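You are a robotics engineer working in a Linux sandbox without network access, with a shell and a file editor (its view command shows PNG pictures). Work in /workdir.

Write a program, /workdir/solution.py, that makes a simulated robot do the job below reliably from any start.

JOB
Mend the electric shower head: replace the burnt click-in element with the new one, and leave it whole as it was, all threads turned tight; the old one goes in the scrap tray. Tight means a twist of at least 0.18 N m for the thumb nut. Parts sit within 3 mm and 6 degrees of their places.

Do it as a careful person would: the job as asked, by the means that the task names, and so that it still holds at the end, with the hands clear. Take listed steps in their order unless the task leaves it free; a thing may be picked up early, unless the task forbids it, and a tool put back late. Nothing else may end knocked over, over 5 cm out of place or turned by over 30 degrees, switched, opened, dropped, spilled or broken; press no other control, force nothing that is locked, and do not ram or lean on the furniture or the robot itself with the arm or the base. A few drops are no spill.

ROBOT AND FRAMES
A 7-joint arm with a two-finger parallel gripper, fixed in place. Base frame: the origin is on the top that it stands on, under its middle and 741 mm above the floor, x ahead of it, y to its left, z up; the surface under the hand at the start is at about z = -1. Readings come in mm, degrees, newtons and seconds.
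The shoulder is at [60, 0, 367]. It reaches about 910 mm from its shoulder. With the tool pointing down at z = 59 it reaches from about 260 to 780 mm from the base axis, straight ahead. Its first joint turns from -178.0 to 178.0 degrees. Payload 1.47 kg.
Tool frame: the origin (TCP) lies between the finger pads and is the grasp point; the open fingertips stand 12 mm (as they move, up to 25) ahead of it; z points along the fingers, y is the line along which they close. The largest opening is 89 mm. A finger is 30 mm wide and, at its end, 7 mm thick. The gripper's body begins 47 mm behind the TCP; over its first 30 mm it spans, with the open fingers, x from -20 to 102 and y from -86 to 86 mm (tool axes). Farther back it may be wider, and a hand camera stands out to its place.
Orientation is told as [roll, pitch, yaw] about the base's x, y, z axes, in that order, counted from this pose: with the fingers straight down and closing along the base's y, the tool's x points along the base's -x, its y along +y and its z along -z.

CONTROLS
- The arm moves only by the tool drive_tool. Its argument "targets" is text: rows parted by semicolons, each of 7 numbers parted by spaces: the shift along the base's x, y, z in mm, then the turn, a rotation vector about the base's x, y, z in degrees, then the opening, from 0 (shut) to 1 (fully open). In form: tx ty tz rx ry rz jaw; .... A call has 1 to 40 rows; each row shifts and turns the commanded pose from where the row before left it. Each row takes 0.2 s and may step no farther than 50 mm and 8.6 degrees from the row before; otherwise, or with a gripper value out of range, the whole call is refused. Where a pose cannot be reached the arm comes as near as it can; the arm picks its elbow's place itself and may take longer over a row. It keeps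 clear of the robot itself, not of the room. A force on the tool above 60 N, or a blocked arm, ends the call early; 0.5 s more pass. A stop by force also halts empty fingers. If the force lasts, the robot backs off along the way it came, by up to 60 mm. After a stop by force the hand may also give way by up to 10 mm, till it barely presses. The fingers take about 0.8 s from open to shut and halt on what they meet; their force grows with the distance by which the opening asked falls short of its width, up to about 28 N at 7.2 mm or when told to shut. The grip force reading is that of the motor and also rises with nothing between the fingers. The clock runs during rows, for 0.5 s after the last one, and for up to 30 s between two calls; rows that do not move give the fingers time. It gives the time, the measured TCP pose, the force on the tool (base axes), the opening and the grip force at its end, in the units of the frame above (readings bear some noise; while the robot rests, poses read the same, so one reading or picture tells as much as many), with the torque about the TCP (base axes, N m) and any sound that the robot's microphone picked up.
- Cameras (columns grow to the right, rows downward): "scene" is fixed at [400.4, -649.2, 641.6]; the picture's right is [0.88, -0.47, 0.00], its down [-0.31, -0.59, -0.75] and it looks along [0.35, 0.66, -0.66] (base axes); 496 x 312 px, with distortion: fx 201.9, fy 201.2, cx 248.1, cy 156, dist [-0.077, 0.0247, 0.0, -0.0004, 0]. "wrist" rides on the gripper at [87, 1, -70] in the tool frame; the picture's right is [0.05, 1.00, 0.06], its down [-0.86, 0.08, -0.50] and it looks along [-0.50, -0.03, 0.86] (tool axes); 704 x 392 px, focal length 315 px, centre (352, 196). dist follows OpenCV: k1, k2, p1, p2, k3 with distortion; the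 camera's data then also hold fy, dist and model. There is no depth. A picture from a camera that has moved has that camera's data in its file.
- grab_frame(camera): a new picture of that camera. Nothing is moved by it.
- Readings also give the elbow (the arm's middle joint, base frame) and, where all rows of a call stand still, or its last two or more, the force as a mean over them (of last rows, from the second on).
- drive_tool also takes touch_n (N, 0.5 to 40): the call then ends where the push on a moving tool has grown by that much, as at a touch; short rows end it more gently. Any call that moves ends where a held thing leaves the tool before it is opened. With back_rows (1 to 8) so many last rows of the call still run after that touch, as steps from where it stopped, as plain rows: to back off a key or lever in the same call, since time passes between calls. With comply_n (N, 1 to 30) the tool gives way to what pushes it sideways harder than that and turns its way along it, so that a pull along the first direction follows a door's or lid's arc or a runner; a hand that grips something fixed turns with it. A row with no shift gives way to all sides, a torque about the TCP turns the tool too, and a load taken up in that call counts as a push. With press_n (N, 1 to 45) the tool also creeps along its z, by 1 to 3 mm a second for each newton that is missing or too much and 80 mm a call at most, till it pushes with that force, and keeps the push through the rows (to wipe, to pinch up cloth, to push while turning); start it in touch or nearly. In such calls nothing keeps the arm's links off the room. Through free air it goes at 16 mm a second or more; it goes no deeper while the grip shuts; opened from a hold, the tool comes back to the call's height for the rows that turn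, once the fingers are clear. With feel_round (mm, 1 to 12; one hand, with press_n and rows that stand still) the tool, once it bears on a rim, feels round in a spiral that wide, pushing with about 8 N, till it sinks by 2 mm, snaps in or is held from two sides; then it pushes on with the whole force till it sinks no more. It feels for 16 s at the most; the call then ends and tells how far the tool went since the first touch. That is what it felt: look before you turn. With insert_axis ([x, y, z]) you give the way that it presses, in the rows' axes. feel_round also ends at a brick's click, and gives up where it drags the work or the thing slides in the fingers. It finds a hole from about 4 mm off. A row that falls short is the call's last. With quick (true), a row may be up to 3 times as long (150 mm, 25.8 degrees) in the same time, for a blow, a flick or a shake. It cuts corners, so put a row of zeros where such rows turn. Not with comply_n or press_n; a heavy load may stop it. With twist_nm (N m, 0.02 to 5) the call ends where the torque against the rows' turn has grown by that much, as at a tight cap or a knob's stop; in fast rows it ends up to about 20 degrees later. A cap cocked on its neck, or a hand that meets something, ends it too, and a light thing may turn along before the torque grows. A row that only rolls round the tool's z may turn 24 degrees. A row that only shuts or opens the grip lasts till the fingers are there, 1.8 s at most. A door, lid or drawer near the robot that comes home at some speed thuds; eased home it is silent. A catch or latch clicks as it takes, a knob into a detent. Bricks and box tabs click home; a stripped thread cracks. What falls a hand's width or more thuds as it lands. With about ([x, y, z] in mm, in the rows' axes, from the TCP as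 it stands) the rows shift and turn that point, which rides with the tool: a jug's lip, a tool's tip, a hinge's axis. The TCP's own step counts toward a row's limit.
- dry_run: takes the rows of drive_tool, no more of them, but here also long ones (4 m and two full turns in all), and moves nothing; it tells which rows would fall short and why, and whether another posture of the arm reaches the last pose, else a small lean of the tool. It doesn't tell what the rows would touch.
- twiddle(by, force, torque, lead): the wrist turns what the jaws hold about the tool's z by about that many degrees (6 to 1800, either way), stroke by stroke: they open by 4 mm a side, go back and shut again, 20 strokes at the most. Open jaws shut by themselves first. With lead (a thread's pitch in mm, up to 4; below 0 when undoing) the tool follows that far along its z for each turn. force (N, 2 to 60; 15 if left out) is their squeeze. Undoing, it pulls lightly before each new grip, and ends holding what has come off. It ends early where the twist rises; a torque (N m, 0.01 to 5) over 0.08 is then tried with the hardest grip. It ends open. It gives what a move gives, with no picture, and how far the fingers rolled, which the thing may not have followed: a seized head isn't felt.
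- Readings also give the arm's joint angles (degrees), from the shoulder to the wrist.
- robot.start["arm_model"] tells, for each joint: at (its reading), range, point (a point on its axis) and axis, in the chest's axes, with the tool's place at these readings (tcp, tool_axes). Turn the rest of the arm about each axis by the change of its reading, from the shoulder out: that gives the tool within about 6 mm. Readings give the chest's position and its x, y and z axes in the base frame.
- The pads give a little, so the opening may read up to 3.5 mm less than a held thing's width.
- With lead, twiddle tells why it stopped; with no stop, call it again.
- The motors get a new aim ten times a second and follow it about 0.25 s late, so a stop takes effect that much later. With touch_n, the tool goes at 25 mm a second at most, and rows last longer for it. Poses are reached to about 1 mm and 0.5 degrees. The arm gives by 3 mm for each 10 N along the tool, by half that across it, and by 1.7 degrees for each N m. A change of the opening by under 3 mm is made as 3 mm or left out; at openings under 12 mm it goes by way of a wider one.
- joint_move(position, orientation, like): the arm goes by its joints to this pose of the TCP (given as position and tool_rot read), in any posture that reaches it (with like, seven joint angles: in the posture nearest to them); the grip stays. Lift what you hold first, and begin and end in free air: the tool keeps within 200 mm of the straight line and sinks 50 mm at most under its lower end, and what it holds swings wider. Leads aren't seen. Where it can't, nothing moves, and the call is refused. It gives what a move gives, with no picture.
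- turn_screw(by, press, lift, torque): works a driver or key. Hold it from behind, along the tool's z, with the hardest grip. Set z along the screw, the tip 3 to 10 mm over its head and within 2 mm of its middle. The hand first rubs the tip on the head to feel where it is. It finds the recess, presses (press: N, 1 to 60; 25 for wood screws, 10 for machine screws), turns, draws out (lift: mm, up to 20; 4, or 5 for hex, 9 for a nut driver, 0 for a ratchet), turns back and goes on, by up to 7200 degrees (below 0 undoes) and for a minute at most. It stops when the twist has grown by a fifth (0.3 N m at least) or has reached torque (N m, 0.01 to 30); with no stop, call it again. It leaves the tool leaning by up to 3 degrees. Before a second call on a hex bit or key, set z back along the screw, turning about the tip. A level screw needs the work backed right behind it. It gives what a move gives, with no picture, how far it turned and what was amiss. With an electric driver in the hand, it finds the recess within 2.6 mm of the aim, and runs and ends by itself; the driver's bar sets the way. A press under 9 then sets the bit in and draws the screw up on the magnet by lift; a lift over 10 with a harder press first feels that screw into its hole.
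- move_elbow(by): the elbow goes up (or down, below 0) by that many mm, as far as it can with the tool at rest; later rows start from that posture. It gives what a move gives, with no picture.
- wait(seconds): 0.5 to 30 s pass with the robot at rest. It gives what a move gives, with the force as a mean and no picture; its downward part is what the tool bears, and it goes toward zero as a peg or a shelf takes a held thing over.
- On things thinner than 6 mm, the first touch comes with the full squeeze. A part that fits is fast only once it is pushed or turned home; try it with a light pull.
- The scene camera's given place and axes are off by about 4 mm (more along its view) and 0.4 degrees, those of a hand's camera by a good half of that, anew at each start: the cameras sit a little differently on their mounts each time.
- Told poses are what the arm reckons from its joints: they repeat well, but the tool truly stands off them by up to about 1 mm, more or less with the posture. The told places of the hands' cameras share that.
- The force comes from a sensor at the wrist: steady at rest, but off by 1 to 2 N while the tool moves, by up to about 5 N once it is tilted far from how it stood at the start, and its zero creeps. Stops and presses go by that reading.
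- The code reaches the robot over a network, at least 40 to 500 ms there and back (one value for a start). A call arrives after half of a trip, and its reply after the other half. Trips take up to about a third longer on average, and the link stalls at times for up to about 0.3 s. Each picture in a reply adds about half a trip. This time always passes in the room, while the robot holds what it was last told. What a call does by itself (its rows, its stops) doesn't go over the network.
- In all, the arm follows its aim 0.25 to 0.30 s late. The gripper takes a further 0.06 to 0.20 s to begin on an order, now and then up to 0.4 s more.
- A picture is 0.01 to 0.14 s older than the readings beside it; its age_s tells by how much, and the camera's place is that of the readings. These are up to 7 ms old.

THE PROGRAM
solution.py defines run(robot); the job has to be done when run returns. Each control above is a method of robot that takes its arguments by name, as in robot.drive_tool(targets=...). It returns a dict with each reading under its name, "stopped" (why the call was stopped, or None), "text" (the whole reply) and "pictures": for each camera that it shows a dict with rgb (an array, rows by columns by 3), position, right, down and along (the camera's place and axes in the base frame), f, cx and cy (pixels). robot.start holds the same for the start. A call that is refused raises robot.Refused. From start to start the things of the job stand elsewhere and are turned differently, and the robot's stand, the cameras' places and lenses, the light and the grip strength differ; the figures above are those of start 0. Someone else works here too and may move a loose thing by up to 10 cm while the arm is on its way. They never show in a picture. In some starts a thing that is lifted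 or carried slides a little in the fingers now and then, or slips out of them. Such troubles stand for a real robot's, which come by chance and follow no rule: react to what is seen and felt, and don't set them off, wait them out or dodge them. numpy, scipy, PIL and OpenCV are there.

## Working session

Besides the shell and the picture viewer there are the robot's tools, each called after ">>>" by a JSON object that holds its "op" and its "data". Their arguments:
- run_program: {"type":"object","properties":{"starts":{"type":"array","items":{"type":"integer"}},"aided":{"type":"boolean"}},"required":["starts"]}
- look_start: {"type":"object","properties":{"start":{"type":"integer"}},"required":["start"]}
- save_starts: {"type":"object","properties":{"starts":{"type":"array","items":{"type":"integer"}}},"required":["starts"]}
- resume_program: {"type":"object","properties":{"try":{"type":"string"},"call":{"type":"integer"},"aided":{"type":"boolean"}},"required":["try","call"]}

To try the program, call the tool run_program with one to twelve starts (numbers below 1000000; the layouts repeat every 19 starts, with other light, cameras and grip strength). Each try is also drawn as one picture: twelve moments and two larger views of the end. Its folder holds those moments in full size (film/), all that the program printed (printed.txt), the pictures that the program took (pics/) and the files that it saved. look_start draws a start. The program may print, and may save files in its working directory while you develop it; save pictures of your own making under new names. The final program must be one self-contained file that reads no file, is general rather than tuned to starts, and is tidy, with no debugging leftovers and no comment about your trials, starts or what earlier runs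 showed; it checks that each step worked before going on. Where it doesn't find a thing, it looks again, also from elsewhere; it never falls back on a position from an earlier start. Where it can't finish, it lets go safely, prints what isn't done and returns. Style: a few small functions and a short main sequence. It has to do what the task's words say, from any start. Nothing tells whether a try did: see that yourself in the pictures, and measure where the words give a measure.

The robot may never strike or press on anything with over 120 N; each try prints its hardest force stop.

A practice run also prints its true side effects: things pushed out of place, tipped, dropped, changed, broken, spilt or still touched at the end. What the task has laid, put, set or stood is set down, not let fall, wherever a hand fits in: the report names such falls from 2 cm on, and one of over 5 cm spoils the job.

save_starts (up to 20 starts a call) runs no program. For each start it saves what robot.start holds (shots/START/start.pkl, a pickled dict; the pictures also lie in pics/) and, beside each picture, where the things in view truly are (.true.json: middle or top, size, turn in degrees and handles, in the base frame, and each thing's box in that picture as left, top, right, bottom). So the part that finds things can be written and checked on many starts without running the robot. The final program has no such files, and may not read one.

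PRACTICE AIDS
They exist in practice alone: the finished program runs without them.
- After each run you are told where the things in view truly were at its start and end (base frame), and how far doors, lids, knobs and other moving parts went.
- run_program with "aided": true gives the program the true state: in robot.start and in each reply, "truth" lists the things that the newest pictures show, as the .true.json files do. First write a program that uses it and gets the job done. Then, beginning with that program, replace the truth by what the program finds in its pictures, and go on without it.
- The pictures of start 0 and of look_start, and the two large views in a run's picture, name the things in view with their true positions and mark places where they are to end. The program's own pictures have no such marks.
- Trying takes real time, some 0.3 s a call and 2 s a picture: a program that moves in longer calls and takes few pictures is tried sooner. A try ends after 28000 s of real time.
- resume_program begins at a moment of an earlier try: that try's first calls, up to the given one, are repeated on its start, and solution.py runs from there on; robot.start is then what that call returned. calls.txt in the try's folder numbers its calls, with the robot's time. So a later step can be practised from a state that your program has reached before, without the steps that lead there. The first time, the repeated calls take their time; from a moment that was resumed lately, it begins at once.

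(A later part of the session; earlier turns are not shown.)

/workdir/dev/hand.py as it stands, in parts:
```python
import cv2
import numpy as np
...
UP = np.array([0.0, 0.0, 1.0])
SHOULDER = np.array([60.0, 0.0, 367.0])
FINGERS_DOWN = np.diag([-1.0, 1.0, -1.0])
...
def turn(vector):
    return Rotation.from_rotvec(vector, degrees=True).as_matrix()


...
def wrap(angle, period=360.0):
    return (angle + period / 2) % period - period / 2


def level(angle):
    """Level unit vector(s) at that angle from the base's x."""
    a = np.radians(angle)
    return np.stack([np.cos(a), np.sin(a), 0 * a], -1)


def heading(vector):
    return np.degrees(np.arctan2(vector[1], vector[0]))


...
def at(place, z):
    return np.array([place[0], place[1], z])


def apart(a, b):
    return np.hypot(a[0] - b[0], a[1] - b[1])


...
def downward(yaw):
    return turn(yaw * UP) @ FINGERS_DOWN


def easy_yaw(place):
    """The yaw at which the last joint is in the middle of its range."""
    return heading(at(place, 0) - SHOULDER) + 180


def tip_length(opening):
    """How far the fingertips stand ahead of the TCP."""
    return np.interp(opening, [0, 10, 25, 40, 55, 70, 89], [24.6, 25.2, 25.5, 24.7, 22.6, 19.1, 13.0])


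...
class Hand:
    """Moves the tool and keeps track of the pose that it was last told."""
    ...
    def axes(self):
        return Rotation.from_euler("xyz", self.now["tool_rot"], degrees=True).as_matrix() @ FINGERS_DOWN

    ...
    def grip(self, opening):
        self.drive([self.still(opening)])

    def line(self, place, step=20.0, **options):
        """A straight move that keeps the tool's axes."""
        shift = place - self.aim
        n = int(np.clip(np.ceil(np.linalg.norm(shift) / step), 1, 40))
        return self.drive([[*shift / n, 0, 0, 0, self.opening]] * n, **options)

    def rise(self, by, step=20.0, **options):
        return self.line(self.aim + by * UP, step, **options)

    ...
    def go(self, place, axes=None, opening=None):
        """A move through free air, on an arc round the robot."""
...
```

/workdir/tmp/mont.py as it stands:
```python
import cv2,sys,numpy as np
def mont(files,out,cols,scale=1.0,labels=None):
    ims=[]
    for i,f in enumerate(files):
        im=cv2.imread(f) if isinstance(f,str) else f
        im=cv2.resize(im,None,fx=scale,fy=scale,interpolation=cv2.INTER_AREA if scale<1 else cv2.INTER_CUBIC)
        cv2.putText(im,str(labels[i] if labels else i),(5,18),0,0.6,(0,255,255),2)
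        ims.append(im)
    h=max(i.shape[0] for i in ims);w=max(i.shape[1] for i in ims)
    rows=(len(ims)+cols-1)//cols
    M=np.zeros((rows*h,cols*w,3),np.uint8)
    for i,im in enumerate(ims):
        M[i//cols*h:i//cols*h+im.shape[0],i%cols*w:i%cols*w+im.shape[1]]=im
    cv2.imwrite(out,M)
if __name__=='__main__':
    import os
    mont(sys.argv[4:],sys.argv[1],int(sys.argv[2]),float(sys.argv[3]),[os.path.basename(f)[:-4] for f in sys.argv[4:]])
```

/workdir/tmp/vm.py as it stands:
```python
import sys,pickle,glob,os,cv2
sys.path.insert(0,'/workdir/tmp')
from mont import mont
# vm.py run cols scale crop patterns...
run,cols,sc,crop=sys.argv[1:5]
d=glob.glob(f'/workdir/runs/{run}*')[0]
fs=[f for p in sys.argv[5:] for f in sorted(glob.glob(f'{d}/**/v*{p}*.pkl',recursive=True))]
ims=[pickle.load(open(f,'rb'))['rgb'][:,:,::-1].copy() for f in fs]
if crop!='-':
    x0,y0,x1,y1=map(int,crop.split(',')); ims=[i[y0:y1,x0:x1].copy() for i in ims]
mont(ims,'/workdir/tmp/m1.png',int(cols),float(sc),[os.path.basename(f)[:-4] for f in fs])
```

>>> {"op": "resume_program", "data": {"try": "010_start0", "call": 198, "aided": true}}

```text
start 0: the program ran to its end; ended at 423 s after 59 calls; force stops 0; side effects: none; picture: runs/011_start0/film.png
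truly, at the start (base frame, mm): spray plate middle [458.0, 193.0, 113.0], turned 14.0 degrees; new element middle [572.0, -3.0, 12.0], turned -66.0 degrees; thumb nut middle [475.0, 124.0, 108.0], turned 142.0 degrees; thumb nut middle [518.0, 274.0, 108.0], turned 14.0 degrees; thumb nut middle [367.0, 237.0, 108.0], turned -135.0 degrees; scrap tray top [270.0, 131.0, 3.0], turned 17.0 degrees; leaflet middle [485.0, 507.0, 129.0], turned 20.0 degrees; scrap tray middle [270.0, 131.0, 14.0], turned 17.0 degrees
truly, at the end (base frame, mm): coil spacer middle [691.0, 180.0, 4.0], turned 14.0 degrees; heating chamber middle [530.0, -111.0, 34.0], turned 14.0 degrees; strainer disc middle [690.0, 19.0, 6.0], turned 10.0 degrees; flow restrictor middle [540.0, 69.0, 8.0], turned 14.0 degrees; spray plate middle [405.0, -49.0, 19.0], turned 14.0 degrees; new element middle [572.0, -3.0, 12.0], turned -66.0 degrees; thumb nut middle [659.0, 109.0, 10.0], turned -38.0 degrees; thumb nut middle [599.0, 149.0, 10.0], turned 80.0 degrees; thumb nut middle [600.0, 79.0, 10.0], turned 22.0 degrees; burnt click-in element middle [281.0, 131.0, 28.0], turned 14.0 degrees; scrap tray top [270.0, 131.0, 3.0], turned 17.0 degrees; scrap tray middle [270.0, 131.0, 14.0], turned 17.0 degrees
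.3, 212.1, 78.3] d [-1.   0.5 -3.7] rot [0.2, -0.2, -166.0] F [2.6, 1.0, -7.7] T [0.07, -0.12, 0.0] w 23.2 g 27.6 j3 5.6 j7 19.0  
pull t 363.1 p [452.4, 212.0, 84.1] d [-0.9  0.4  0.1] rot [0.1, 0.0, -165.9] F [0.0, -0.4, -0.3] T [0.06, -0.01, -0.01] w 23.2 g 28.0 j3 5.8 j7 18.9  pop
pull t 363.8 p [452.1, 211.9, 86.0] d [-1.2  0.3  0. ] rot [0.2, -0.1, -165.9] F [0.0, -0.3, -0.1] T [0.04, 0.0, -0.01] w 23.2 g 28.4 j3 5.8 j7 18.8  
pull t 364.6 p [452.0, 211.9, 87.9] d [-1.3  0.3 -0.1] rot [0.2, -0.1, -165.9] F [-0.2, -0.3, -0.2] T [0.04, -0.03, -0.01] w 23.2 g 28.1 j3 5.9 j7 18.8  
pull t 365.3 p [452.0, 211.7, 89.7] d [-1.3  0.1 -0.3] rot [0.2, 0.0, -165.9] F [-0.1, -0.2, -0.2] T [0.03, -0.01, -0.01] w 23.2 g 28.2 j3 6.0 j7 18.7  
pull t 366.1 p [451.8, 212.0, 91.4] d [-1.5  0.4 -0.6] rot [0.2, -0.1, -165.9] F [-0.2, -0.2, -0.4] T [0.02, -0.03, -0.01] w 23.2 g 27.7 j3 6.0 j7 18.7  
pull t 366.9 p [451.8, 211.9, 93.3] d [-1.5  0.3 -0.7] rot [0.2, -0.1, -165.9] F [-0.2, -0.2, -0.4] T [0.02, -0.04, -0.01] w 23.2 g 27.7 j3 6.1 j7 18.6  
pull t 367.6 p [451.7, 211.6, 95.7] d [-1.6 -0.  -0.3] rot [0.2, -0.1, -165.9] F [-0.2, -0.2, -0.3] T [0.01, -0.04, -0.01] w 23.2 g 27.5 j3 6.2 j7 18.5  
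pull t 368.4 p [452.0, 211.7, 98.0] d [-1.3  0.1  0. ] rot [0.2, 0.0, -165.9] F [-0.2, -0.2, -0.3] T [0.03, -0.04, -0.01] w 23.2 g 27.7 j3 6.2 j7 18.5  
      old_pulled burnt click-in element [453.0, 211.0, 78.0] [28.0, 28.0, 50.0] 14.0 0 [53.0, 104.0]
      old_lift burnt click-in element [453.0, 212.0, 151.0] [28.0, 28.0, 50.0] 14.0 0 [126.0, 176.0]
tray t 375.7 p [280.2, 131.8, 48.3] d [0.4 0.6 0. ] rot [0.2, 0.0, -165.9] F [0.1, 0.1, 0.1] T [0.0, 0.0, -0.01] w 23.2 g 28.0 j3 -3.4 j7 28.9 stopped in row 9: the force on the tool changed by 
open t 377.2 p [279.9, 131.6, 47.6] d [ 0.1  0.4 -0.7] rot [0.2, 0.0, -165.9] F [-0.3, -0.4, -0.1] T [0.05, -0.06, -0.01] w 44.8 g 0.1 j3 -3.4 j7 28.9  
      tray burnt click-in element [281.0, 131.0, 28.0] [28.0, 28.0, 50.0] 14.0 0 [3.0, 53.0]
      new new element [572.0, -3.0, 12.0] [28.0, 28.0, 50.0] -66.0 94 [-4.0, 28.0]
      new new element [572.0, -3.0, 12.0] [28.0, 28.0, 50.0] -66.0 94 [-4.0, 28.0]
      new new element [572.0, -3.0, 12.0] [28.0, 28.0, 50.0] -66.0 94 [-4.0, 28.0]
      new new element [572.0, -3.0, 12.0] [28.0, 28.0, 50.0] -66.0 94 [-4.0, 28.0]
      new new element [572.0, -3.0, 12.0] [28.0, 28.0, 50.0] -66.0 94 [-4.0, 28.0]
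      new new element [572.0, -3.0, 12.0] [28.0, 28.0, 50.0] -66.0 94 [-4.0, 28.0]
```

```bash
cd /workdir; python3 tmp/vm.py 011 4 2.6 265,115,440,285 001_old tray socket block new old_grip old_lift; tail -1 runs/011*/calls.txt
```

```text
257 422.7 s drive_tool
```

View /workdir/tmp/m1.png

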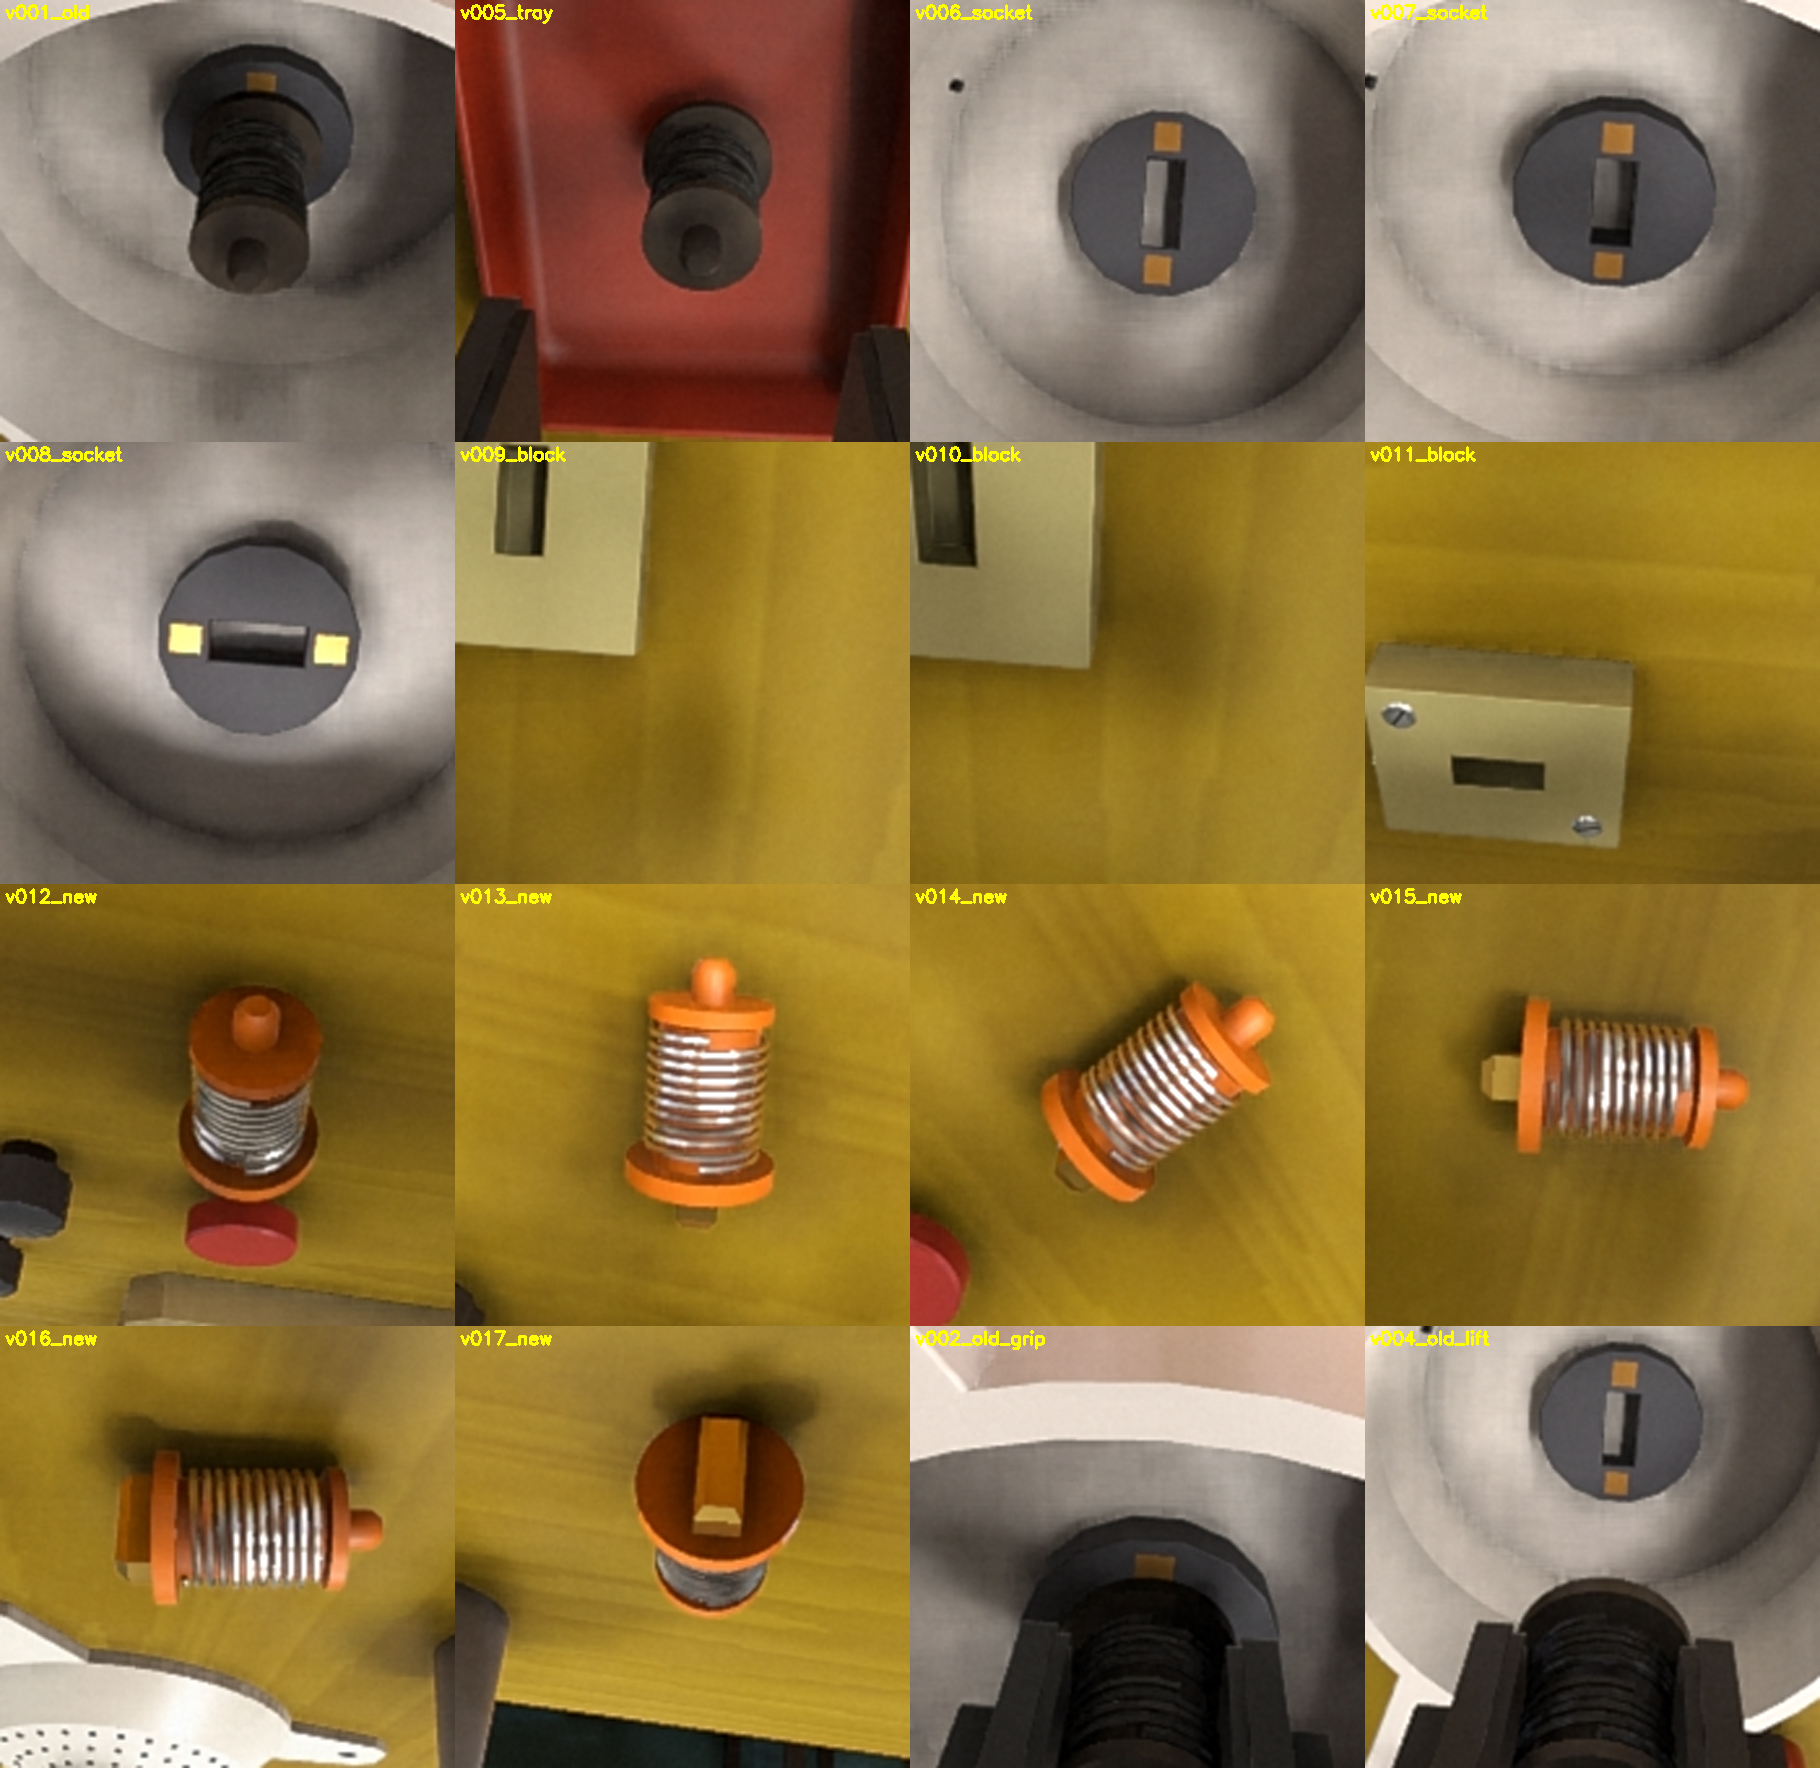

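```bash
cd /workdir
cat > dev/view.py <<'E'


class View:
    """A picture of the hand camera, with the camera's place corrected by `mount`."""

    def __init__(self, picture, mount=np.zeros(6)):
        self.picture = picture
        self.rgb = np.asarray(picture["rgb"], np.float32)
        self.f, self.centre = picture["f"], np.array([picture["cx"], picture["cy"]])
        self.remount(mount)

    def remount(self, mount):
        told = np.column_stack([self.picture[k] for k in ("right", "down", "along")])
        self.eye = np.array(self.picture["position"]) + told @ mount[:3]
        self.axes = told @ turn(mount[3:6])

    def pixels(self, points):
        local = (points - self.eye) @ self.axes
        return self.centre + self.f * local[..., :2] / np.maximum(local[..., 2:], 1.0)

    def points(self, pixels, z):
        flat = (np.asarray(pixels, float) - self.centre) / self.f
        rays = np.concatenate([flat, np.ones_like(flat[..., :1])], -1) @ self.axes.T
        return self.eye + rays * (z - self.eye[2]) / np.minimum(rays[..., 2:], -1e-3)
E
cat > tmp/c.py <<'E'
import sys,json,glob,pickle,os
sys.path.insert(0,'/workdir/tmp')
from mont import mont
exec(open('/workdir/dev/hand.py').read()); exec(open('/workdir/dev/view.py').read())
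np.set_printoptions(suppress=True,precision=2,linewidth=170)
def loadpng(f):
    p=json.load(open(f[:-4]+'.json')); p['rgb']=cv2.imread(f)[:,:,::-1].copy(); return p
def loadv(run,pat):
    return [pickle.load(open(f,'rb')) for f in sorted(glob.glob(f'/workdir/runs/{run}*/v*{pat}*.pkl'))]
E
cat > tmp/t1.py <<'E'
exec(open('/workdir/tmp/c.py').read())
fs=sorted(glob.glob('/workdir/runs/006*/pics/*wrist.png'))[1:7]
C=np.array([453.3,211.4,0])
ims=[]
for f in fs:
    v=View(loadpng(f))
    g=np.arange(-110,110,.4); X,Y=np.meshgrid(g,-g)
    P=C+X[...,None]*level(14)+Y[...,None]*level(104)+118*UP
    px=v.pixels(P).astype(np.float32)
    ims.append(cv2.remap(v.rgb,px[...,0],px[...,1],cv2.INTER_CUBIC).clip(0,255).astype(np.uint8)[:,:,::-1].copy())
    gray=np.log(v.rgb.mean(2)+10)
    d=cv2.GaussianBlur(gray,(0,0),3)-cv2.GaussianBlur(gray,(0,0),1.2)
    pk=(d==ndimage.maximum_filter(d,5))&(d>.15)
    yx=np.argwhere(pk); W=v.points(yx[:,::-1],118)-C
    r=np.hypot(W[:,0],W[:,1]); W=W[r<48]
    if f==fs[4]:
        W-=W[np.hypot(W[:,0],W[:,1])>36].mean(0)
        r=np.hypot(W[:,0],W[:,1]); a=(np.degrees(np.arctan2(W[:,1],W[:,0]))-14)%360
        for lo,hi in ((0,15),(20,28),(28,37),(37,48)):
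            m=(r>lo)&(r<hi); print(m.sum(),r[m].mean(),np.sort(a[m]).round(0))
mont(ims,'/workdir/tmp/m1.png',3,0.9)
E
python3 tmp/t1.py
```

```text
4 8.624343737202695 [101. 163. 266. 308.]
10 24.263511882046185 [ 12. 109. 132. 152. 171. 189. 290. 309. 328. 350.]
22 31.645646939883775 [  9.  26.  43.  60.  78.  95. 111. 127. 143. 158. 173. 186. 206. 222. 239. 256. 273. 293. 308. 322. 337. 353.]
37 42.26282582211436 [  7.  20.  33.  46.  60.  73.  87. 100. 113. 125. 138. 150. 162. 174. 185. 196. 200. 207. 213. 218. 227. 229. 240. 240. 251. 253. 262. 267. 273. 280. 284. 295. 307.
 318. 330. 343. 355.]
```

View /workdir/tmp/m1.png

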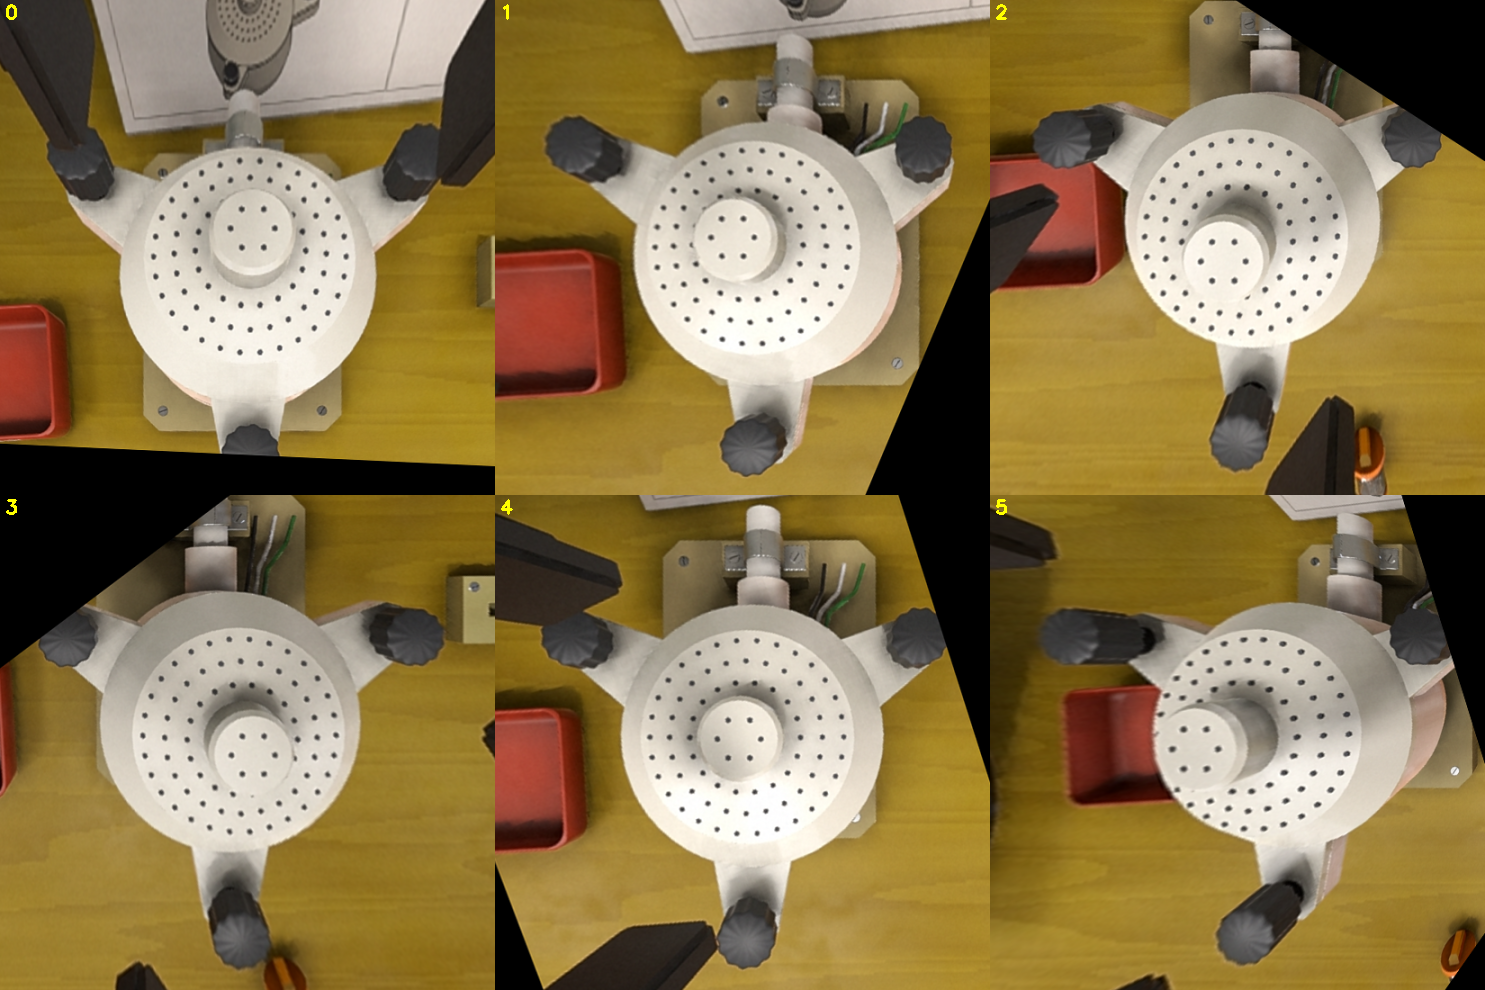

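```bash
cd /workdir; cat >> dev/view.py <<'E'

    def dots(self, size):
        """Pixels of the small dark spots of about that width (pixels)."""
        grey = np.log(self.rgb.mean(2) + 10)
        sigma = max(0.35 * size, 0.9)
        dark = cv2.GaussianBlur(grey, (0, 0), 2 * sigma) - cv2.GaussianBlur(grey, (0, 0), sigma)
        peak = (dark == ndimage.maximum_filter(dark, 5)) & (dark > 0.04)
        y, x = np.nonzero(peak[1:-1, 1:-1])
        y, x = y + 1, x + 1
        xx = dark[y, x + 1] + dark[y, x - 1] - 2 * dark[y, x]
        yy = dark[y + 1, x] + dark[y - 1, x] - 2 * dark[y, x]
        xy = (dark[y + 1, x + 1] + dark[y - 1, x - 1] - dark[y + 1, x - 1] - dark[y - 1, x + 1]) / 4
        is_round = xx * yy - xy ** 2 > 0.17 * (xx + yy) ** 2
        x, y, xx, yy = x[is_round], y[is_round], xx[is_round], yy[is_round]
        return np.column_stack([x - (dark[y, x + 1] - dark[y, x - 1]) / (2 * xx),
                                y - (dark[y + 1, x] - dark[y - 1, x]) / (2 * yy)])
E
cat > tmp/t1.py <<'E'
exec(open('/workdir/tmp/c.py').read())
fs=sorted(glob.glob('/workdir/runs/006*/pics/*wrist.png'))[1:7]
C=np.array([453.3,211.4,118])
V=[View(loadpng(f)) for f in fs]
D=[v.dots(3*v.f/np.linalg.norm(v.eye-C)) for v in V]
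N=[30,22,18,6]
def holes(g):
    return np.vstack([g[i]*level(g[4+i]+np.arange(n)*360/n)+g[8+i]*UP for i,n in enumerate(N)])
def world(q,g): return q[:3]+holes(g)@turn(q[3]*UP).T
# per view centre + phases
for v,d in zip(V,D):
    W=v.points(d,118)-C
    best=max(((np.sum(np.exp(-(np.hypot(W[:,0]-x,W[:,1]-y)-r)**2)),x,y,r) for x in np.arange(-5,5,.5) for y in np.arange(-5,5,.5) for r in (42,42.5,43,43.5)))
    W=W[:,:2]-best[1:3]; r=np.hypot(*W.T); a=np.arctan2(W[:,1],W[:,0])-np.radians(14)
    o=[]
    for lo,hi in ((41,45),(31,36),(22,27)):
        m=(r>lo)&(r<hi); n=max(range(10,40),key=lambda n:abs(np.exp(1j*n*a[m]).mean())); o+=[n,round(r[m].mean(),1),round(np.degrees(np.angle(np.exp(1j*n*a[m]).mean()))/n,1)]
    print(np.array(best),np.array(o))
E
python3 tmp/t1.py
```

```text
[27.49  2.   -3.5  42.5 ] [30.  42.7  0.  24.  33.8  0.  17.  24.3  5.4]
[29.13  4.    1.5  43.  ] [30.  43.1  0.1 24.  33.9  0.1 17.  24.2  1.3]
[22.06  0.    4.5  43.  ] [30.  42.8  0.1 24.  33.9  0.1 17.  24.1 -2.6]
[29.34 -4.5   2.5  43.  ] [30.  43.   0.1 24.  33.9  0.1 17.  24.1 -7. ]
[29.7  1.   3.  43. ] [30.  43.1  0.1 24.  34.   0.1 18.  24.5  0.1]
[11.94  4.5   4.5  43.5 ] [31.  42.9  0.8 24.  33.4 -0.1 37.  24.4  0.6]
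```

```bash
cd /workdir; cat > tmp/t1.py <<'E'
exec(open('/workdir/tmp/c.py').read())
fs=sorted(glob.glob('/workdir/runs/006*/pics/*wrist.png'))[1:7]
C=np.array([453.3,211.4,118])
V=[View(loadpng(f)) for f in fs]
D=[v.dots(3*v.f/np.linalg.norm(v.eye-C)) for v in V]
off=[(2,-3.5),(4,1.5),(0,4.7),(-4.5,2.5),(1,3)]
for v,d,o in zip(V,D,off):
    W=(v.points(d,118)-C)[:,:2]-o; r=np.hypot(*W.T); a=(np.degrees(np.arctan2(W[:,1],W[:,0]))-14)%360
    print(np.sort(a[(r>23)&(r<25.5)]).round(0))
N=[30,24,18,6]
def holes(g):
    return np.vstack([g[i]*level(np.arange(n)*360/n)+[0,0,0,g[4]][i]*UP for i,n in enumerate(N)])
def world(q): return q[:3]+holes(q[10:])@turn(q[3]*UP).T
q=np.r_[C,14,np.zeros(6),43,34,24.3,9,15,0]
f0=V[0].f
for it in range(4):
    pairs=[]
    for i,(v,d) in enumerate(zip(V,D)):
        if it==0 and i==5: continue
        v.remount(q[4:10]); px=v.pixels(world(q)+(np.r_[off[i],0] if it==0 else 0))
        dd,j=cKDTree(d).query(px); m=dd<(3 if it<2 else 1.5); pairs.append((v,m,d[j[m]]))
    def res(q):
        o=[]
        for v,m,d in pairs: v.remount(q[4:10]); v.f=f0+q[15]; o.append((v.pixels(world(q)[m])-d).ravel())
        return np.r_[np.concatenate(o),q[15]*float(sys.argv[1])]
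    q=optimize.least_squares(res,q).x
    print(q,[m.sum() for v,m,d in pairs],res(q).std())
for v,m,d in pairs: e=v.points(d,world(q)[m][:,2:])-world(q)[m]; print(e.mean(0),e.std(0))
E
python3 tmp/t1.py 100 | tail -12; python3 tmp/t1.py 0 | tail -7|head -1
```

```text
[ 15.  34.  55. 185. 206. 226.]
[ 20.  41.  61.  82. 102. 122. 142. 161. 181. 200. 219. 239. 259. 278. 298. 319. 339. 359.]
[453.01 212.01 113.92  13.42   1.69   1.33   2.47   0.    -0.11   0.64  43.72  34.32  24.8    8.8   17.86  -0.  ] [np.int64(50), np.int64(58), np.int64(54), np.int64(54), np.int64(78)] 0.6419319648832991
[453.04 211.99 114.28  13.85   1.04   1.55   0.38   0.05   0.09   0.24  44.22  34.61  24.84   8.85  18.25  -0.  ] [np.int64(60), np.int64(75), np.int64(60), np.int64(75), np.int64(78), np.int64(50)] 0.8100487590900298
[453.03 212.05 113.57  13.33   1.94   0.75   1.48  -0.15  -0.2    0.73  44.05  34.5   24.97   8.82  18.48  -0.  ] [np.int64(60), np.int64(60), np.int64(52), np.int64(60), np.int64(78), np.int64(16)] 0.5859867716242024
[453.06 212.08 113.17  13.5    1.73   0.83   1.04  -0.09  -0.13   0.56  44.24  34.61  25.08   8.85  18.78  -0.  ] [np.int64(60), np.int64(60), np.int64(44), np.int64(60), np.int64(78), np.int64(29)] 0.5535406278325177
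[-0.01  0.11 -0.  ] [0.16 0.66 0.  ]
[-0.08  0.01 -0.  ] [0.51 0.15 0.  ]
[ 0.02 -0.01  0.  ] [0.21 0.37 0.  ]
[-0.1  -0.03 -0.  ] [0.43 0.38 0.  ]
[ 0.05 -0.02 -0.  ] [0.28 0.18 0.  ]
[ 0.17  0.02 -0.  ] [0.28 0.11 0.  ]
[453.07 212.1  113.13  13.52   1.75   1.1    3.93   0.    -0.14   0.53  44.22  34.69  25.09   8.83  18.83  -5.24] [np.int64(60), np.int64(60), np.int64(36), np.int64(60), np.int64(78), np.int64(29)] 0.5170671204851313
```

```bash
cd /workdir; sed -i 's/\[0,0,0,g\[4\]\]/[0,g[6],g[7],g[4]]/; s/24.3,9,15,0\]/24.3,9,17,0,1,2]/; s/range(4):/range(7):/' tmp/t1.py; python3 tmp/t1.py 100 | tail -7; python3 tmp/t1.py 0 | tail -7|head -1
```

```text
[453.02 212.01 113.39  13.78   1.21   1.76   2.99   0.07   0.05   0.31  43.63  33.96  24.27   8.7   19.16  -0.     2.27   4.55] [np.int64(75), np.int64(77), np.int64(74), np.int64(75), np.int64(78), np.int64(61)] 0.16336018166693744
[ 0.05 -0.02  0.  ] [0.12 0.1  0.  ]
[-0.08  0.06  0.  ] [0.13 0.09 0.  ]
[ 0.04 -0.05 -0.  ] [0.06 0.09 0.  ]
[-0.09  0.06 -0.  ] [0.04 0.05 0.  ]
[ 0.   -0.01  0.  ] [0.08 0.07 0.  ]
[ 0.01 -0.05 -0.  ] [0.08 0.11 0.  ]
[453.02 212.01 113.39  13.78   1.22   1.76   3.06   0.07   0.05   0.31  43.64  33.96  24.27   8.7   19.16  -0.16   2.27   4.55] [np.int64(75), np.int64(77), np.int64(74), np.int64(75), np.int64(78), np.int64(61)] 0.16334923379681576
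```

```bash
cd /workdir; cat > dev/view.py <<'E'


# ---------------------------------------------------------------- pictures

class View:
    """A picture of the hand camera, with the camera's place corrected by `mount`."""

    def __init__(self, picture, tool, opening, mount=np.zeros(6)):
        self.picture, self.tool, self.opening = picture, tool, opening
        self.log = np.log(np.asarray(picture["rgb"], np.float32) + 12)
        self.f, self.centre = picture["f"], np.array([picture["cx"], picture["cy"]])
        self.remount(mount)
        self.clear = self.clear_of_fingers()

    def remount(self, mount):
        told = np.column_stack([self.picture[k] for k in ("right", "down", "along")])
        self.eye = np.array(self.picture["position"]) + told @ mount[:3]
        self.axes = told @ turn(mount[3:6])

    def pixels(self, points):
        local = (points - self.eye) @ self.axes
        return self.centre + self.f * local[..., :2] / np.maximum(local[..., 2:], 1.0)

    def points(self, pixels, z):
        flat = (np.asarray(pixels, float) - self.centre) / self.f
        rays = np.concatenate([flat, np.ones_like(flat[..., :1])], -1) @ self.axes.T
        return self.eye + rays * (z - self.eye[2]) / np.minimum(rays[..., 2:], -1e-3)

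    def clear_of_fingers(self):
        mask = np.ones(self.log.shape[:2], np.float32)
        for low, high in finger_boxes(self.opening):
            corners = np.array(list(product(*zip(np.array(low) - 1, np.array(high) + 1))))
            outline = self.pixels(self.tool[0] + corners @ self.tool[1].T)
            cv2.fillConvexPoly(mask, cv2.convexHull(outline.astype(np.int32)), 0)
        return mask

    def sample(self, image, points):
        pixels = self.pixels(points).astype(np.float32)
        count = pixels[..., 0].size
        grid = np.resize(pixels, (count // 1024 + 1, 1024, 2))
        values = cv2.remap(image, grid, None, cv2.INTER_LINEAR).reshape(-1, *image.shape[2:])
        return values[:count].reshape(*pixels.shape[:-1], *image.shape[2:])

    def colours(self, points):
        """Log colours at these points; NaN where they are out of sight."""
        seen = self.sample(self.clear, points) > 0.99
        return np.where(seen[..., None], self.sample(self.log, points), np.nan)

    def dots(self, size):
        """Pixels of the small dark spots of about that width (pixels)."""
        grey, sigma = self.log.mean(2), max(0.35 * size, 0.9)
        dark = blur(grey, 2 * sigma) - blur(grey, sigma)
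        peak = (dark == ndimage.maximum_filter(dark, 5)) & (dark > 0.03)
        y, x = np.add(np.nonzero(peak[1:-1, 1:-1]), 1)
        xx = dark[y, x + 1] + dark[y, x - 1] - 2 * dark[y, x]
        yy = dark[y + 1, x] + dark[y - 1, x] - 2 * dark[y, x]
        xy = (dark[y + 1, x + 1] + dark[y - 1, x - 1] - dark[y + 1, x - 1] - dark[y - 1, x + 1]) / 4
        is_round = xx * yy - xy ** 2 > 0.17 * (xx + yy) ** 2
        x, y, xx, yy = x[is_round], y[is_round], xx[is_round], yy[is_round]
        return np.column_stack([x - (dark[y, x + 1] - dark[y, x - 1]) / (2 * xx),
                                y - (dark[y + 1, x] - dark[y - 1, x]) / (2 * yy)])


def finger_boxes(opening):
    """Boxes (low corner, high corner) round the two fingers and their links, in the tool frame."""
    half, tip = opening / 2, tip_length(opening)
    boxes = [((-15, half, tip - 12), (15, half + 7, tip)),
             ((-16, half, tip - 42), (16, half + 12, tip - 12)),
             ((-17, half + 1, -50), (17, half + 30, tip - 42)),
             ((-20, half + 8, -77), (20, half + 42, -47))]
    return boxes + [((a[0], -b[1], a[2]), (b[0], -a[1], b[2])) for a, b in boxes]


def blur(image, sigma):
    return cv2.GaussianBlur(image, (0, 0), sigma)


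def tint(log):
    """Red over green and green over blue: the colour without its brightness."""
    return log[..., :2] - log[..., 1:]


def plane(centre, reach, step):
    """A level square of points round `centre`, indexed by x and then y."""
    span = np.arange(-reach, reach + step / 2, step)
    return centre + np.stack(np.meshgrid(span, span, [0.0], indexing="ij"), -1)[:, :, 0]
E
cat > dev/head.py <<'E'


# ---------------------------------------------------------------- the shower head

# Sizes are nominal and get multiplied by the measured scale; heights count from the top of the plate's knob.
NUT_ANGLES, NUT_RADIUS = (-90, 30, 150), 90.0
SPRAY_HOLES = np.vstack([radius * level(np.arange(count) * 360 / count) + z * UP for count, radius, z in
                         ((30, 43.63, -19.16), (24, 33.96, -16.89), (18, 24.27, -14.61), (6, 8.7, 0.0))])


def spot_head(view):
    """Rough (centre, yaw, scale) from three dark nuts round a bright plate, or None."""
    grid = plane(view.points(view.centre, 112.0), 600, 2.5)
    log = view.colours(grid)
    seen = np.isfinite(log[..., 0])
    grey = np.where(seen, log.max(-1), np.nanmedian(log.max(-1))).astype(np.float32)
    fine = blur(grey, 2.2)
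    dark = blur(grey, 9) - fine
    peaks = np.argwhere((dark == ndimage.maximum_filter(dark, 15)) & (dark > 0.25) & seen)
    best, found = 0.45, None
    for trio in combinations(sorted(peaks, key=lambda p: -dark[tuple(p)])[:40], 3):
        trio = np.array(trio)
        sides = 2.5 * np.linalg.norm(trio - np.roll(trio, 1, 0), axis=1)
        if not 135 < sides.mean() < 195 or np.ptp(sides) > 16:
            continue
        middle = trio.mean(0)
        plate = np.rint([middle + k * (p - middle) for p in trio for k in (-0.45, -0.25, 0.25, 0.45)]).astype(int)
        contrast = fine[tuple(plate.T)].min() - fine[tuple(trio.T)].max()
        score = contrast - np.abs(np.nan_to_num(tint(log[tuple(plate.T)]), nan=1.0)).mean(0).sum()
        if score > best:
            nuts = grid[tuple(trio.T)]
            arms = (nuts - nuts.mean(0)) @ [1, 1j, 0]
            yaw = np.degrees(np.angle((arms ** 3).sum())) / 3 - 30
            best, found = score, (nuts.mean(0) + 20 * UP, yaw, np.abs(arms).mean() / NUT_RADIUS)
    return found


def spray_holes(centre, yaw, scale):
    return centre + scale * SPRAY_HOLES @ turn(yaw * UP).T


def hole_spots(view, centre):
    return view.dots(3 * view.f / np.linalg.norm(view.eye - centre))


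def vote_shift(view, spots, holes, reach):
    """(votes, level shift) that lays the most holes on dark spots."""
    shifts = (view.points(spots[None], holes[:, None, 2:]) - holes[:, None]).reshape(-1, 3)
    edges = np.arange(-reach, reach + 0.1, 0.5)
    votes = blur(np.histogram2d(shifts[:, 0], shifts[:, 1], [edges, edges])[0], 1.2) * 9
    i, j = np.unravel_index(votes.argmax(), votes.shape)
    return votes[i, j], np.array([edges[i] + 0.25, edges[j] + 0.25, 0.0])


def pair_holes(view, spots, holes, within):
    gaps, nearest = cKDTree(spots).query(view.pixels(holes))
    return gaps < within, spots[nearest[gaps < within]]


def fit_head(views, centre, yaw, scale):
    """Fits the plate's pose and scale and the camera's mounting error to the spray holes in all views."""
    spots = [hole_spots(view, centre) for view in views]
    pairs = []
    for view, seen in zip(views, spots):
        guesses = [spray_holes(centre, yaw + a, scale * k) for a in np.arange(-4, 4.1) for k in np.arange(0.9, 1.1, 0.015)]
        (_, shift), holes = max(((vote_shift(view, seen, holes, 30), holes) for holes in guesses), key=lambda g: g[0][0])
        pairs.append(pair_holes(view, seen, holes + shift, 2.5))

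    def misses(q):
        out = [q[5:8] / 10, q[8:] / 1.0]
        for view, (used, pixels) in zip(views, pairs):
            view.remount(q[5:])
            out.append((view.pixels(spray_holes(q[:3], q[3], q[4])[used]) - pixels).ravel())
        return np.concatenate(out)

    q = np.r_[centre, yaw, scale, np.zeros(6)]
    for _ in range(3):
        q = optimize.least_squares(misses, q, loss="soft_l1", f_scale=0.4, x_scale="jac").x
        spread = misses(q).std()
        pairs = [pair_holes(view, seen, spray_holes(q[:3], q[3], q[4]), 1.5) for view, seen in zip(views, spots)]
    LOG("fit_head", q, [int(used.sum()) for used, _ in pairs], spread)
    if spread > 0.6 or sum(used.sum() > 35 for used, _ in pairs) < len(views) - 1:
        return None
    return q[:3], q[3], q[4], q[5:]


def pipe_yaw(views, centre, yaw, scale):
    """Of the plate's three like yaws, the one whose y axis runs along the white water pipe."""
    def unlike_plate(trial):
        pipe = centre + scale * (np.outer([72, 76, 80, 112, 116, 120], level(trial + 90)) - 76 * UP)
        knob = centre + scale * 13 * level(np.arange(0, 360, 45))
        gaps = [tint(view.colours(pipe)) - np.nanmedian(tint(view.colours(knob)), 0) for view in views]
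        return np.nanmean(np.linalg.norm(gaps, axis=-1))
    return wrap(min((yaw, yaw + 120, yaw + 240), key=unlike_plate))
E
sed -i 's/^import cv2/from itertools import combinations, product\n\nimport cv2/' dev/hand.py
cat > tmp/c.py <<'E'
import sys,json,glob,pickle,os,time,warnings
warnings.simplefilter('ignore')
sys.path.insert(0,'/workdir/tmp')
from mont import mont
for m in ('hand','view','head','bench','parts','plan'):
    if os.path.exists(f'/workdir/dev/{m}.py'): exec(compile(open(f'/workdir/dev/{m}.py').read(),f'/workdir/dev/{m}.py','exec'))
LOG=print
np.set_printoptions(suppress=True,precision=2,linewidth=170)
def loadv(d,pat,mount=np.zeros(6)):
    o=[]
    for f in sorted(glob.glob(f'{d}/v*{pat}*.pkl')):
        p=pickle.load(open(f,'rb')); v=View(p,p['tool'],p['width'],p['mount'] if np.any(p.get('mount',0)) else mount); v.name=f; v.truth=p['truth']; o.append(v)
    return o
def rundir(n): return glob.glob(f'/workdir/runs/{n:03d}_*')[0]
def tobgr(log): return (np.exp(np.nan_to_num(log))-12).clip(0,255).astype(np.uint8)[:,:,::-1].copy()
E
cat > tmp/t1.py <<'E'
exec(open('/workdir/tmp/c.py').read())
rows=[]
for i in sorted(map(int,os.listdir('/workdir/shots'))):
    d=pickle.load(open(f'/workdir/shots/{i}/start.pkl','rb'))
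    v=View(d['pictures']['wrist'],(np.array(d['position']),downward(0)),88.8)
    T=json.load(open(f'/workdir/shots/{i%19}/pics/000_scene.true.json'))['things']
    n=np.array([t['centre'] for t in T if t['name']=='thumb nut'])
    t=time.time(); r=spot_head(v); print(i,len(n),None if r is None else ((r[0]-n.mean(0))[:2],round(r[1]),round(float(r[2]),2)),round(time.time()-t,2),end=' | ')
E
python3 tmp/t1.py
cat > dev/dbg.py <<'E'

import pickle, time as _time
np.set_printoptions(suppress=True,precision=2,linewidth=170)
LOG=print
def show(h,tag=''):
    r=h.now
    print(tag,'t',r['time'],'p',r['position'],'d',(h.place-h.aim).round(1),'rot',r['tool_rot'],'F',r['wrist_force'],'T',r['wrist_torque'],'w',r['width'],'j3',r['joint angles'][2],'j7',r['joint angles'][6],(r['stopped'] or '')[:50],r.get('heard',''))
NPIC=[0]
def SAVE(h,r,tag,mount=None,*names):
    p=dict(r['pictures']['wrist']); p['tool']=(h.place,h.axes); p['width']=h.width; p['truth']=r.get('truth'); p['mount']=np.zeros(6) if mount is None else mount
    NPIC[0]+=1
    pickle.dump(p,open('v%03d_%s.pkl'%(NPIC[0],tag.replace(' ','_')),'wb'))
    for t in r.get('truth') or []:
        if any(n in t['name'] for n in names): print('     truth',tag,*t.values())
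E
cat > dev/e2.py <<'E'
def snap(h,tag,mount=np.zeros(6)):
    r=h.robot.grab_frame(camera='wrist'); SAVE(h,r,tag,mount)
    return View(r['pictures']['wrist'],(h.place,h.axes),h.width,mount)
def viewpoint(target,distance,pitch,twist=0):
    yaw=easy_yaw(target)+twist
    R=turn(pitch*level(yaw+90))@downward(yaw)
    return target-R@(np.array([87,0,-70.])+distance*np.array([-.5,0,.866])),R
def overhead(target,height):
    r=apart(target,SHOULDER); off=r-np.clip(r,400,760)
    return viewpoint(target,np.hypot(off,height),30+np.degrees(np.arctan2(off,height)))
def run(robot):
    h=Hand(robot)
    print(robot.start['pictures']['wrist']['position'],h.axes.T@(robot.start['pictures']['wrist']['position']-h.place),h.axes.T@robot.start['pictures']['wrist']['along'])
    found=spot_head(View(robot.start['pictures']['wrist'],(h.place,h.axes),h.width))
    az=heading((found[0] if found else h.place)-SHOULDER)
    for k,da in enumerate((0,-45*np.sign(az),45*np.sign(az),-90*np.sign(az))):
        p,R=overhead(at(SHOULDER+480*level(az+da),110),400)
        if k==0:
            h.now=robot.joint_move(position=p.tolist(),orientation=Rotation.from_matrix(R@FINGERS_DOWN).as_euler('xyz',degrees=True).tolist(),like=[az,0,0,110,0,45,0]); h.aim,h.aim_axes=p,R; show(h,'jm'); print(h.now['joint angles'])
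        else: h.go(p,R)
        found=spot_head(snap(h,'search'))
        if found: break
    print(k,found)
    h.go(*viewpoint(found[0],330,30))
    V=[]
    h.go(*viewpoint(found[0],220,30)); V.append(snap(h,'cal')); found=spot_head(V[0]) or found
    for d,pitch,tw in ((160,5,-95),(160,-15,0),(160,5,95)):
        h.go(*viewpoint(found[0],d,pitch,tw)); V.append(snap(h,'cal')); show(h)
    c,yaw,s,mount=fit_head(V,*found); yaw=pipe_yaw(V[:1],c,yaw,s); print('HEAD',c,yaw,s)
    pickle.dump((c,yaw,s,mount),open('head.pkl','wb'))
    h.go(c+45*UP,downward(easy_yaw(c)),0); h.grip(0); h.line(c+32*UP); h.rise(-15,1,touch_n=2); show(h,'touch'); print('TOUCH',h.place[2]-24.6-c[2]); h.rise(150,40)
    for x,y in ((-200,-60),(0,-200),(230,-100),(230,70)):
        h.go(*overhead(at(c+x*level(yaw)+y*level(yaw+90),0),430),88.8); snap(h,'survey',mount)
E
cat dev/hand.py dev/view.py dev/head.py dev/dbg.py dev/e2.py > solution.py
```

```text
0 3 (array([-10.69,   8.31]), 14, 0.97) 0.14 | 1 3 (array([-13.03,   3.94]), 14, 1.0) 0.11 | 2 3 (array([-7.41,  4.39]), 9, 1.08) 0.2 | 3 3 None 0.18 | 4 3 None 0.12 | 5 3 None 0.18 | 6 3 None 0.08 | 7 3 None 0.11 | 8 3 (array([-3.22,  3.29]), -36, 1.05) 0.21 | 9 3 None 0.16 | 10 3 (array([-0.17,  1.99]), -5, 1.07) 0.11 | 11 3 None 0.08 | 12 3 (array([-9.82,  9.98]), 5, 0.94) 0.19 | 13 3 (array([-14.21,  -0.12]), 14, 0.99) 0.2 | 14 3 None 0.2 | 15 3 (array([-2.83,  7.55]), 4, 1.04) 0.2 | 16 3 None 0.07 | 17 3 None 0.08 | 18 3 (array([-2.65,  0.74]), 9, 1.03) 0.15 | 19 3 (array([-8.49,  5.48]), 13, 0.96) 0.2 | 20 3 None 0.11 | 21 3 None 0.08 | 22 3 (array([-7.62, -1.82]), -87, 0.98) 0.2 | 23 3 None 0.18 | 26 3 None 0.07 | 29 3 None 0.18 | 32 3 None 0.08 | 45 3 (array([-1.17, -0.76]), -1, 1.07) 0.1 | 48 3 None 0.16 | 51 3 None 0.09 | 
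```

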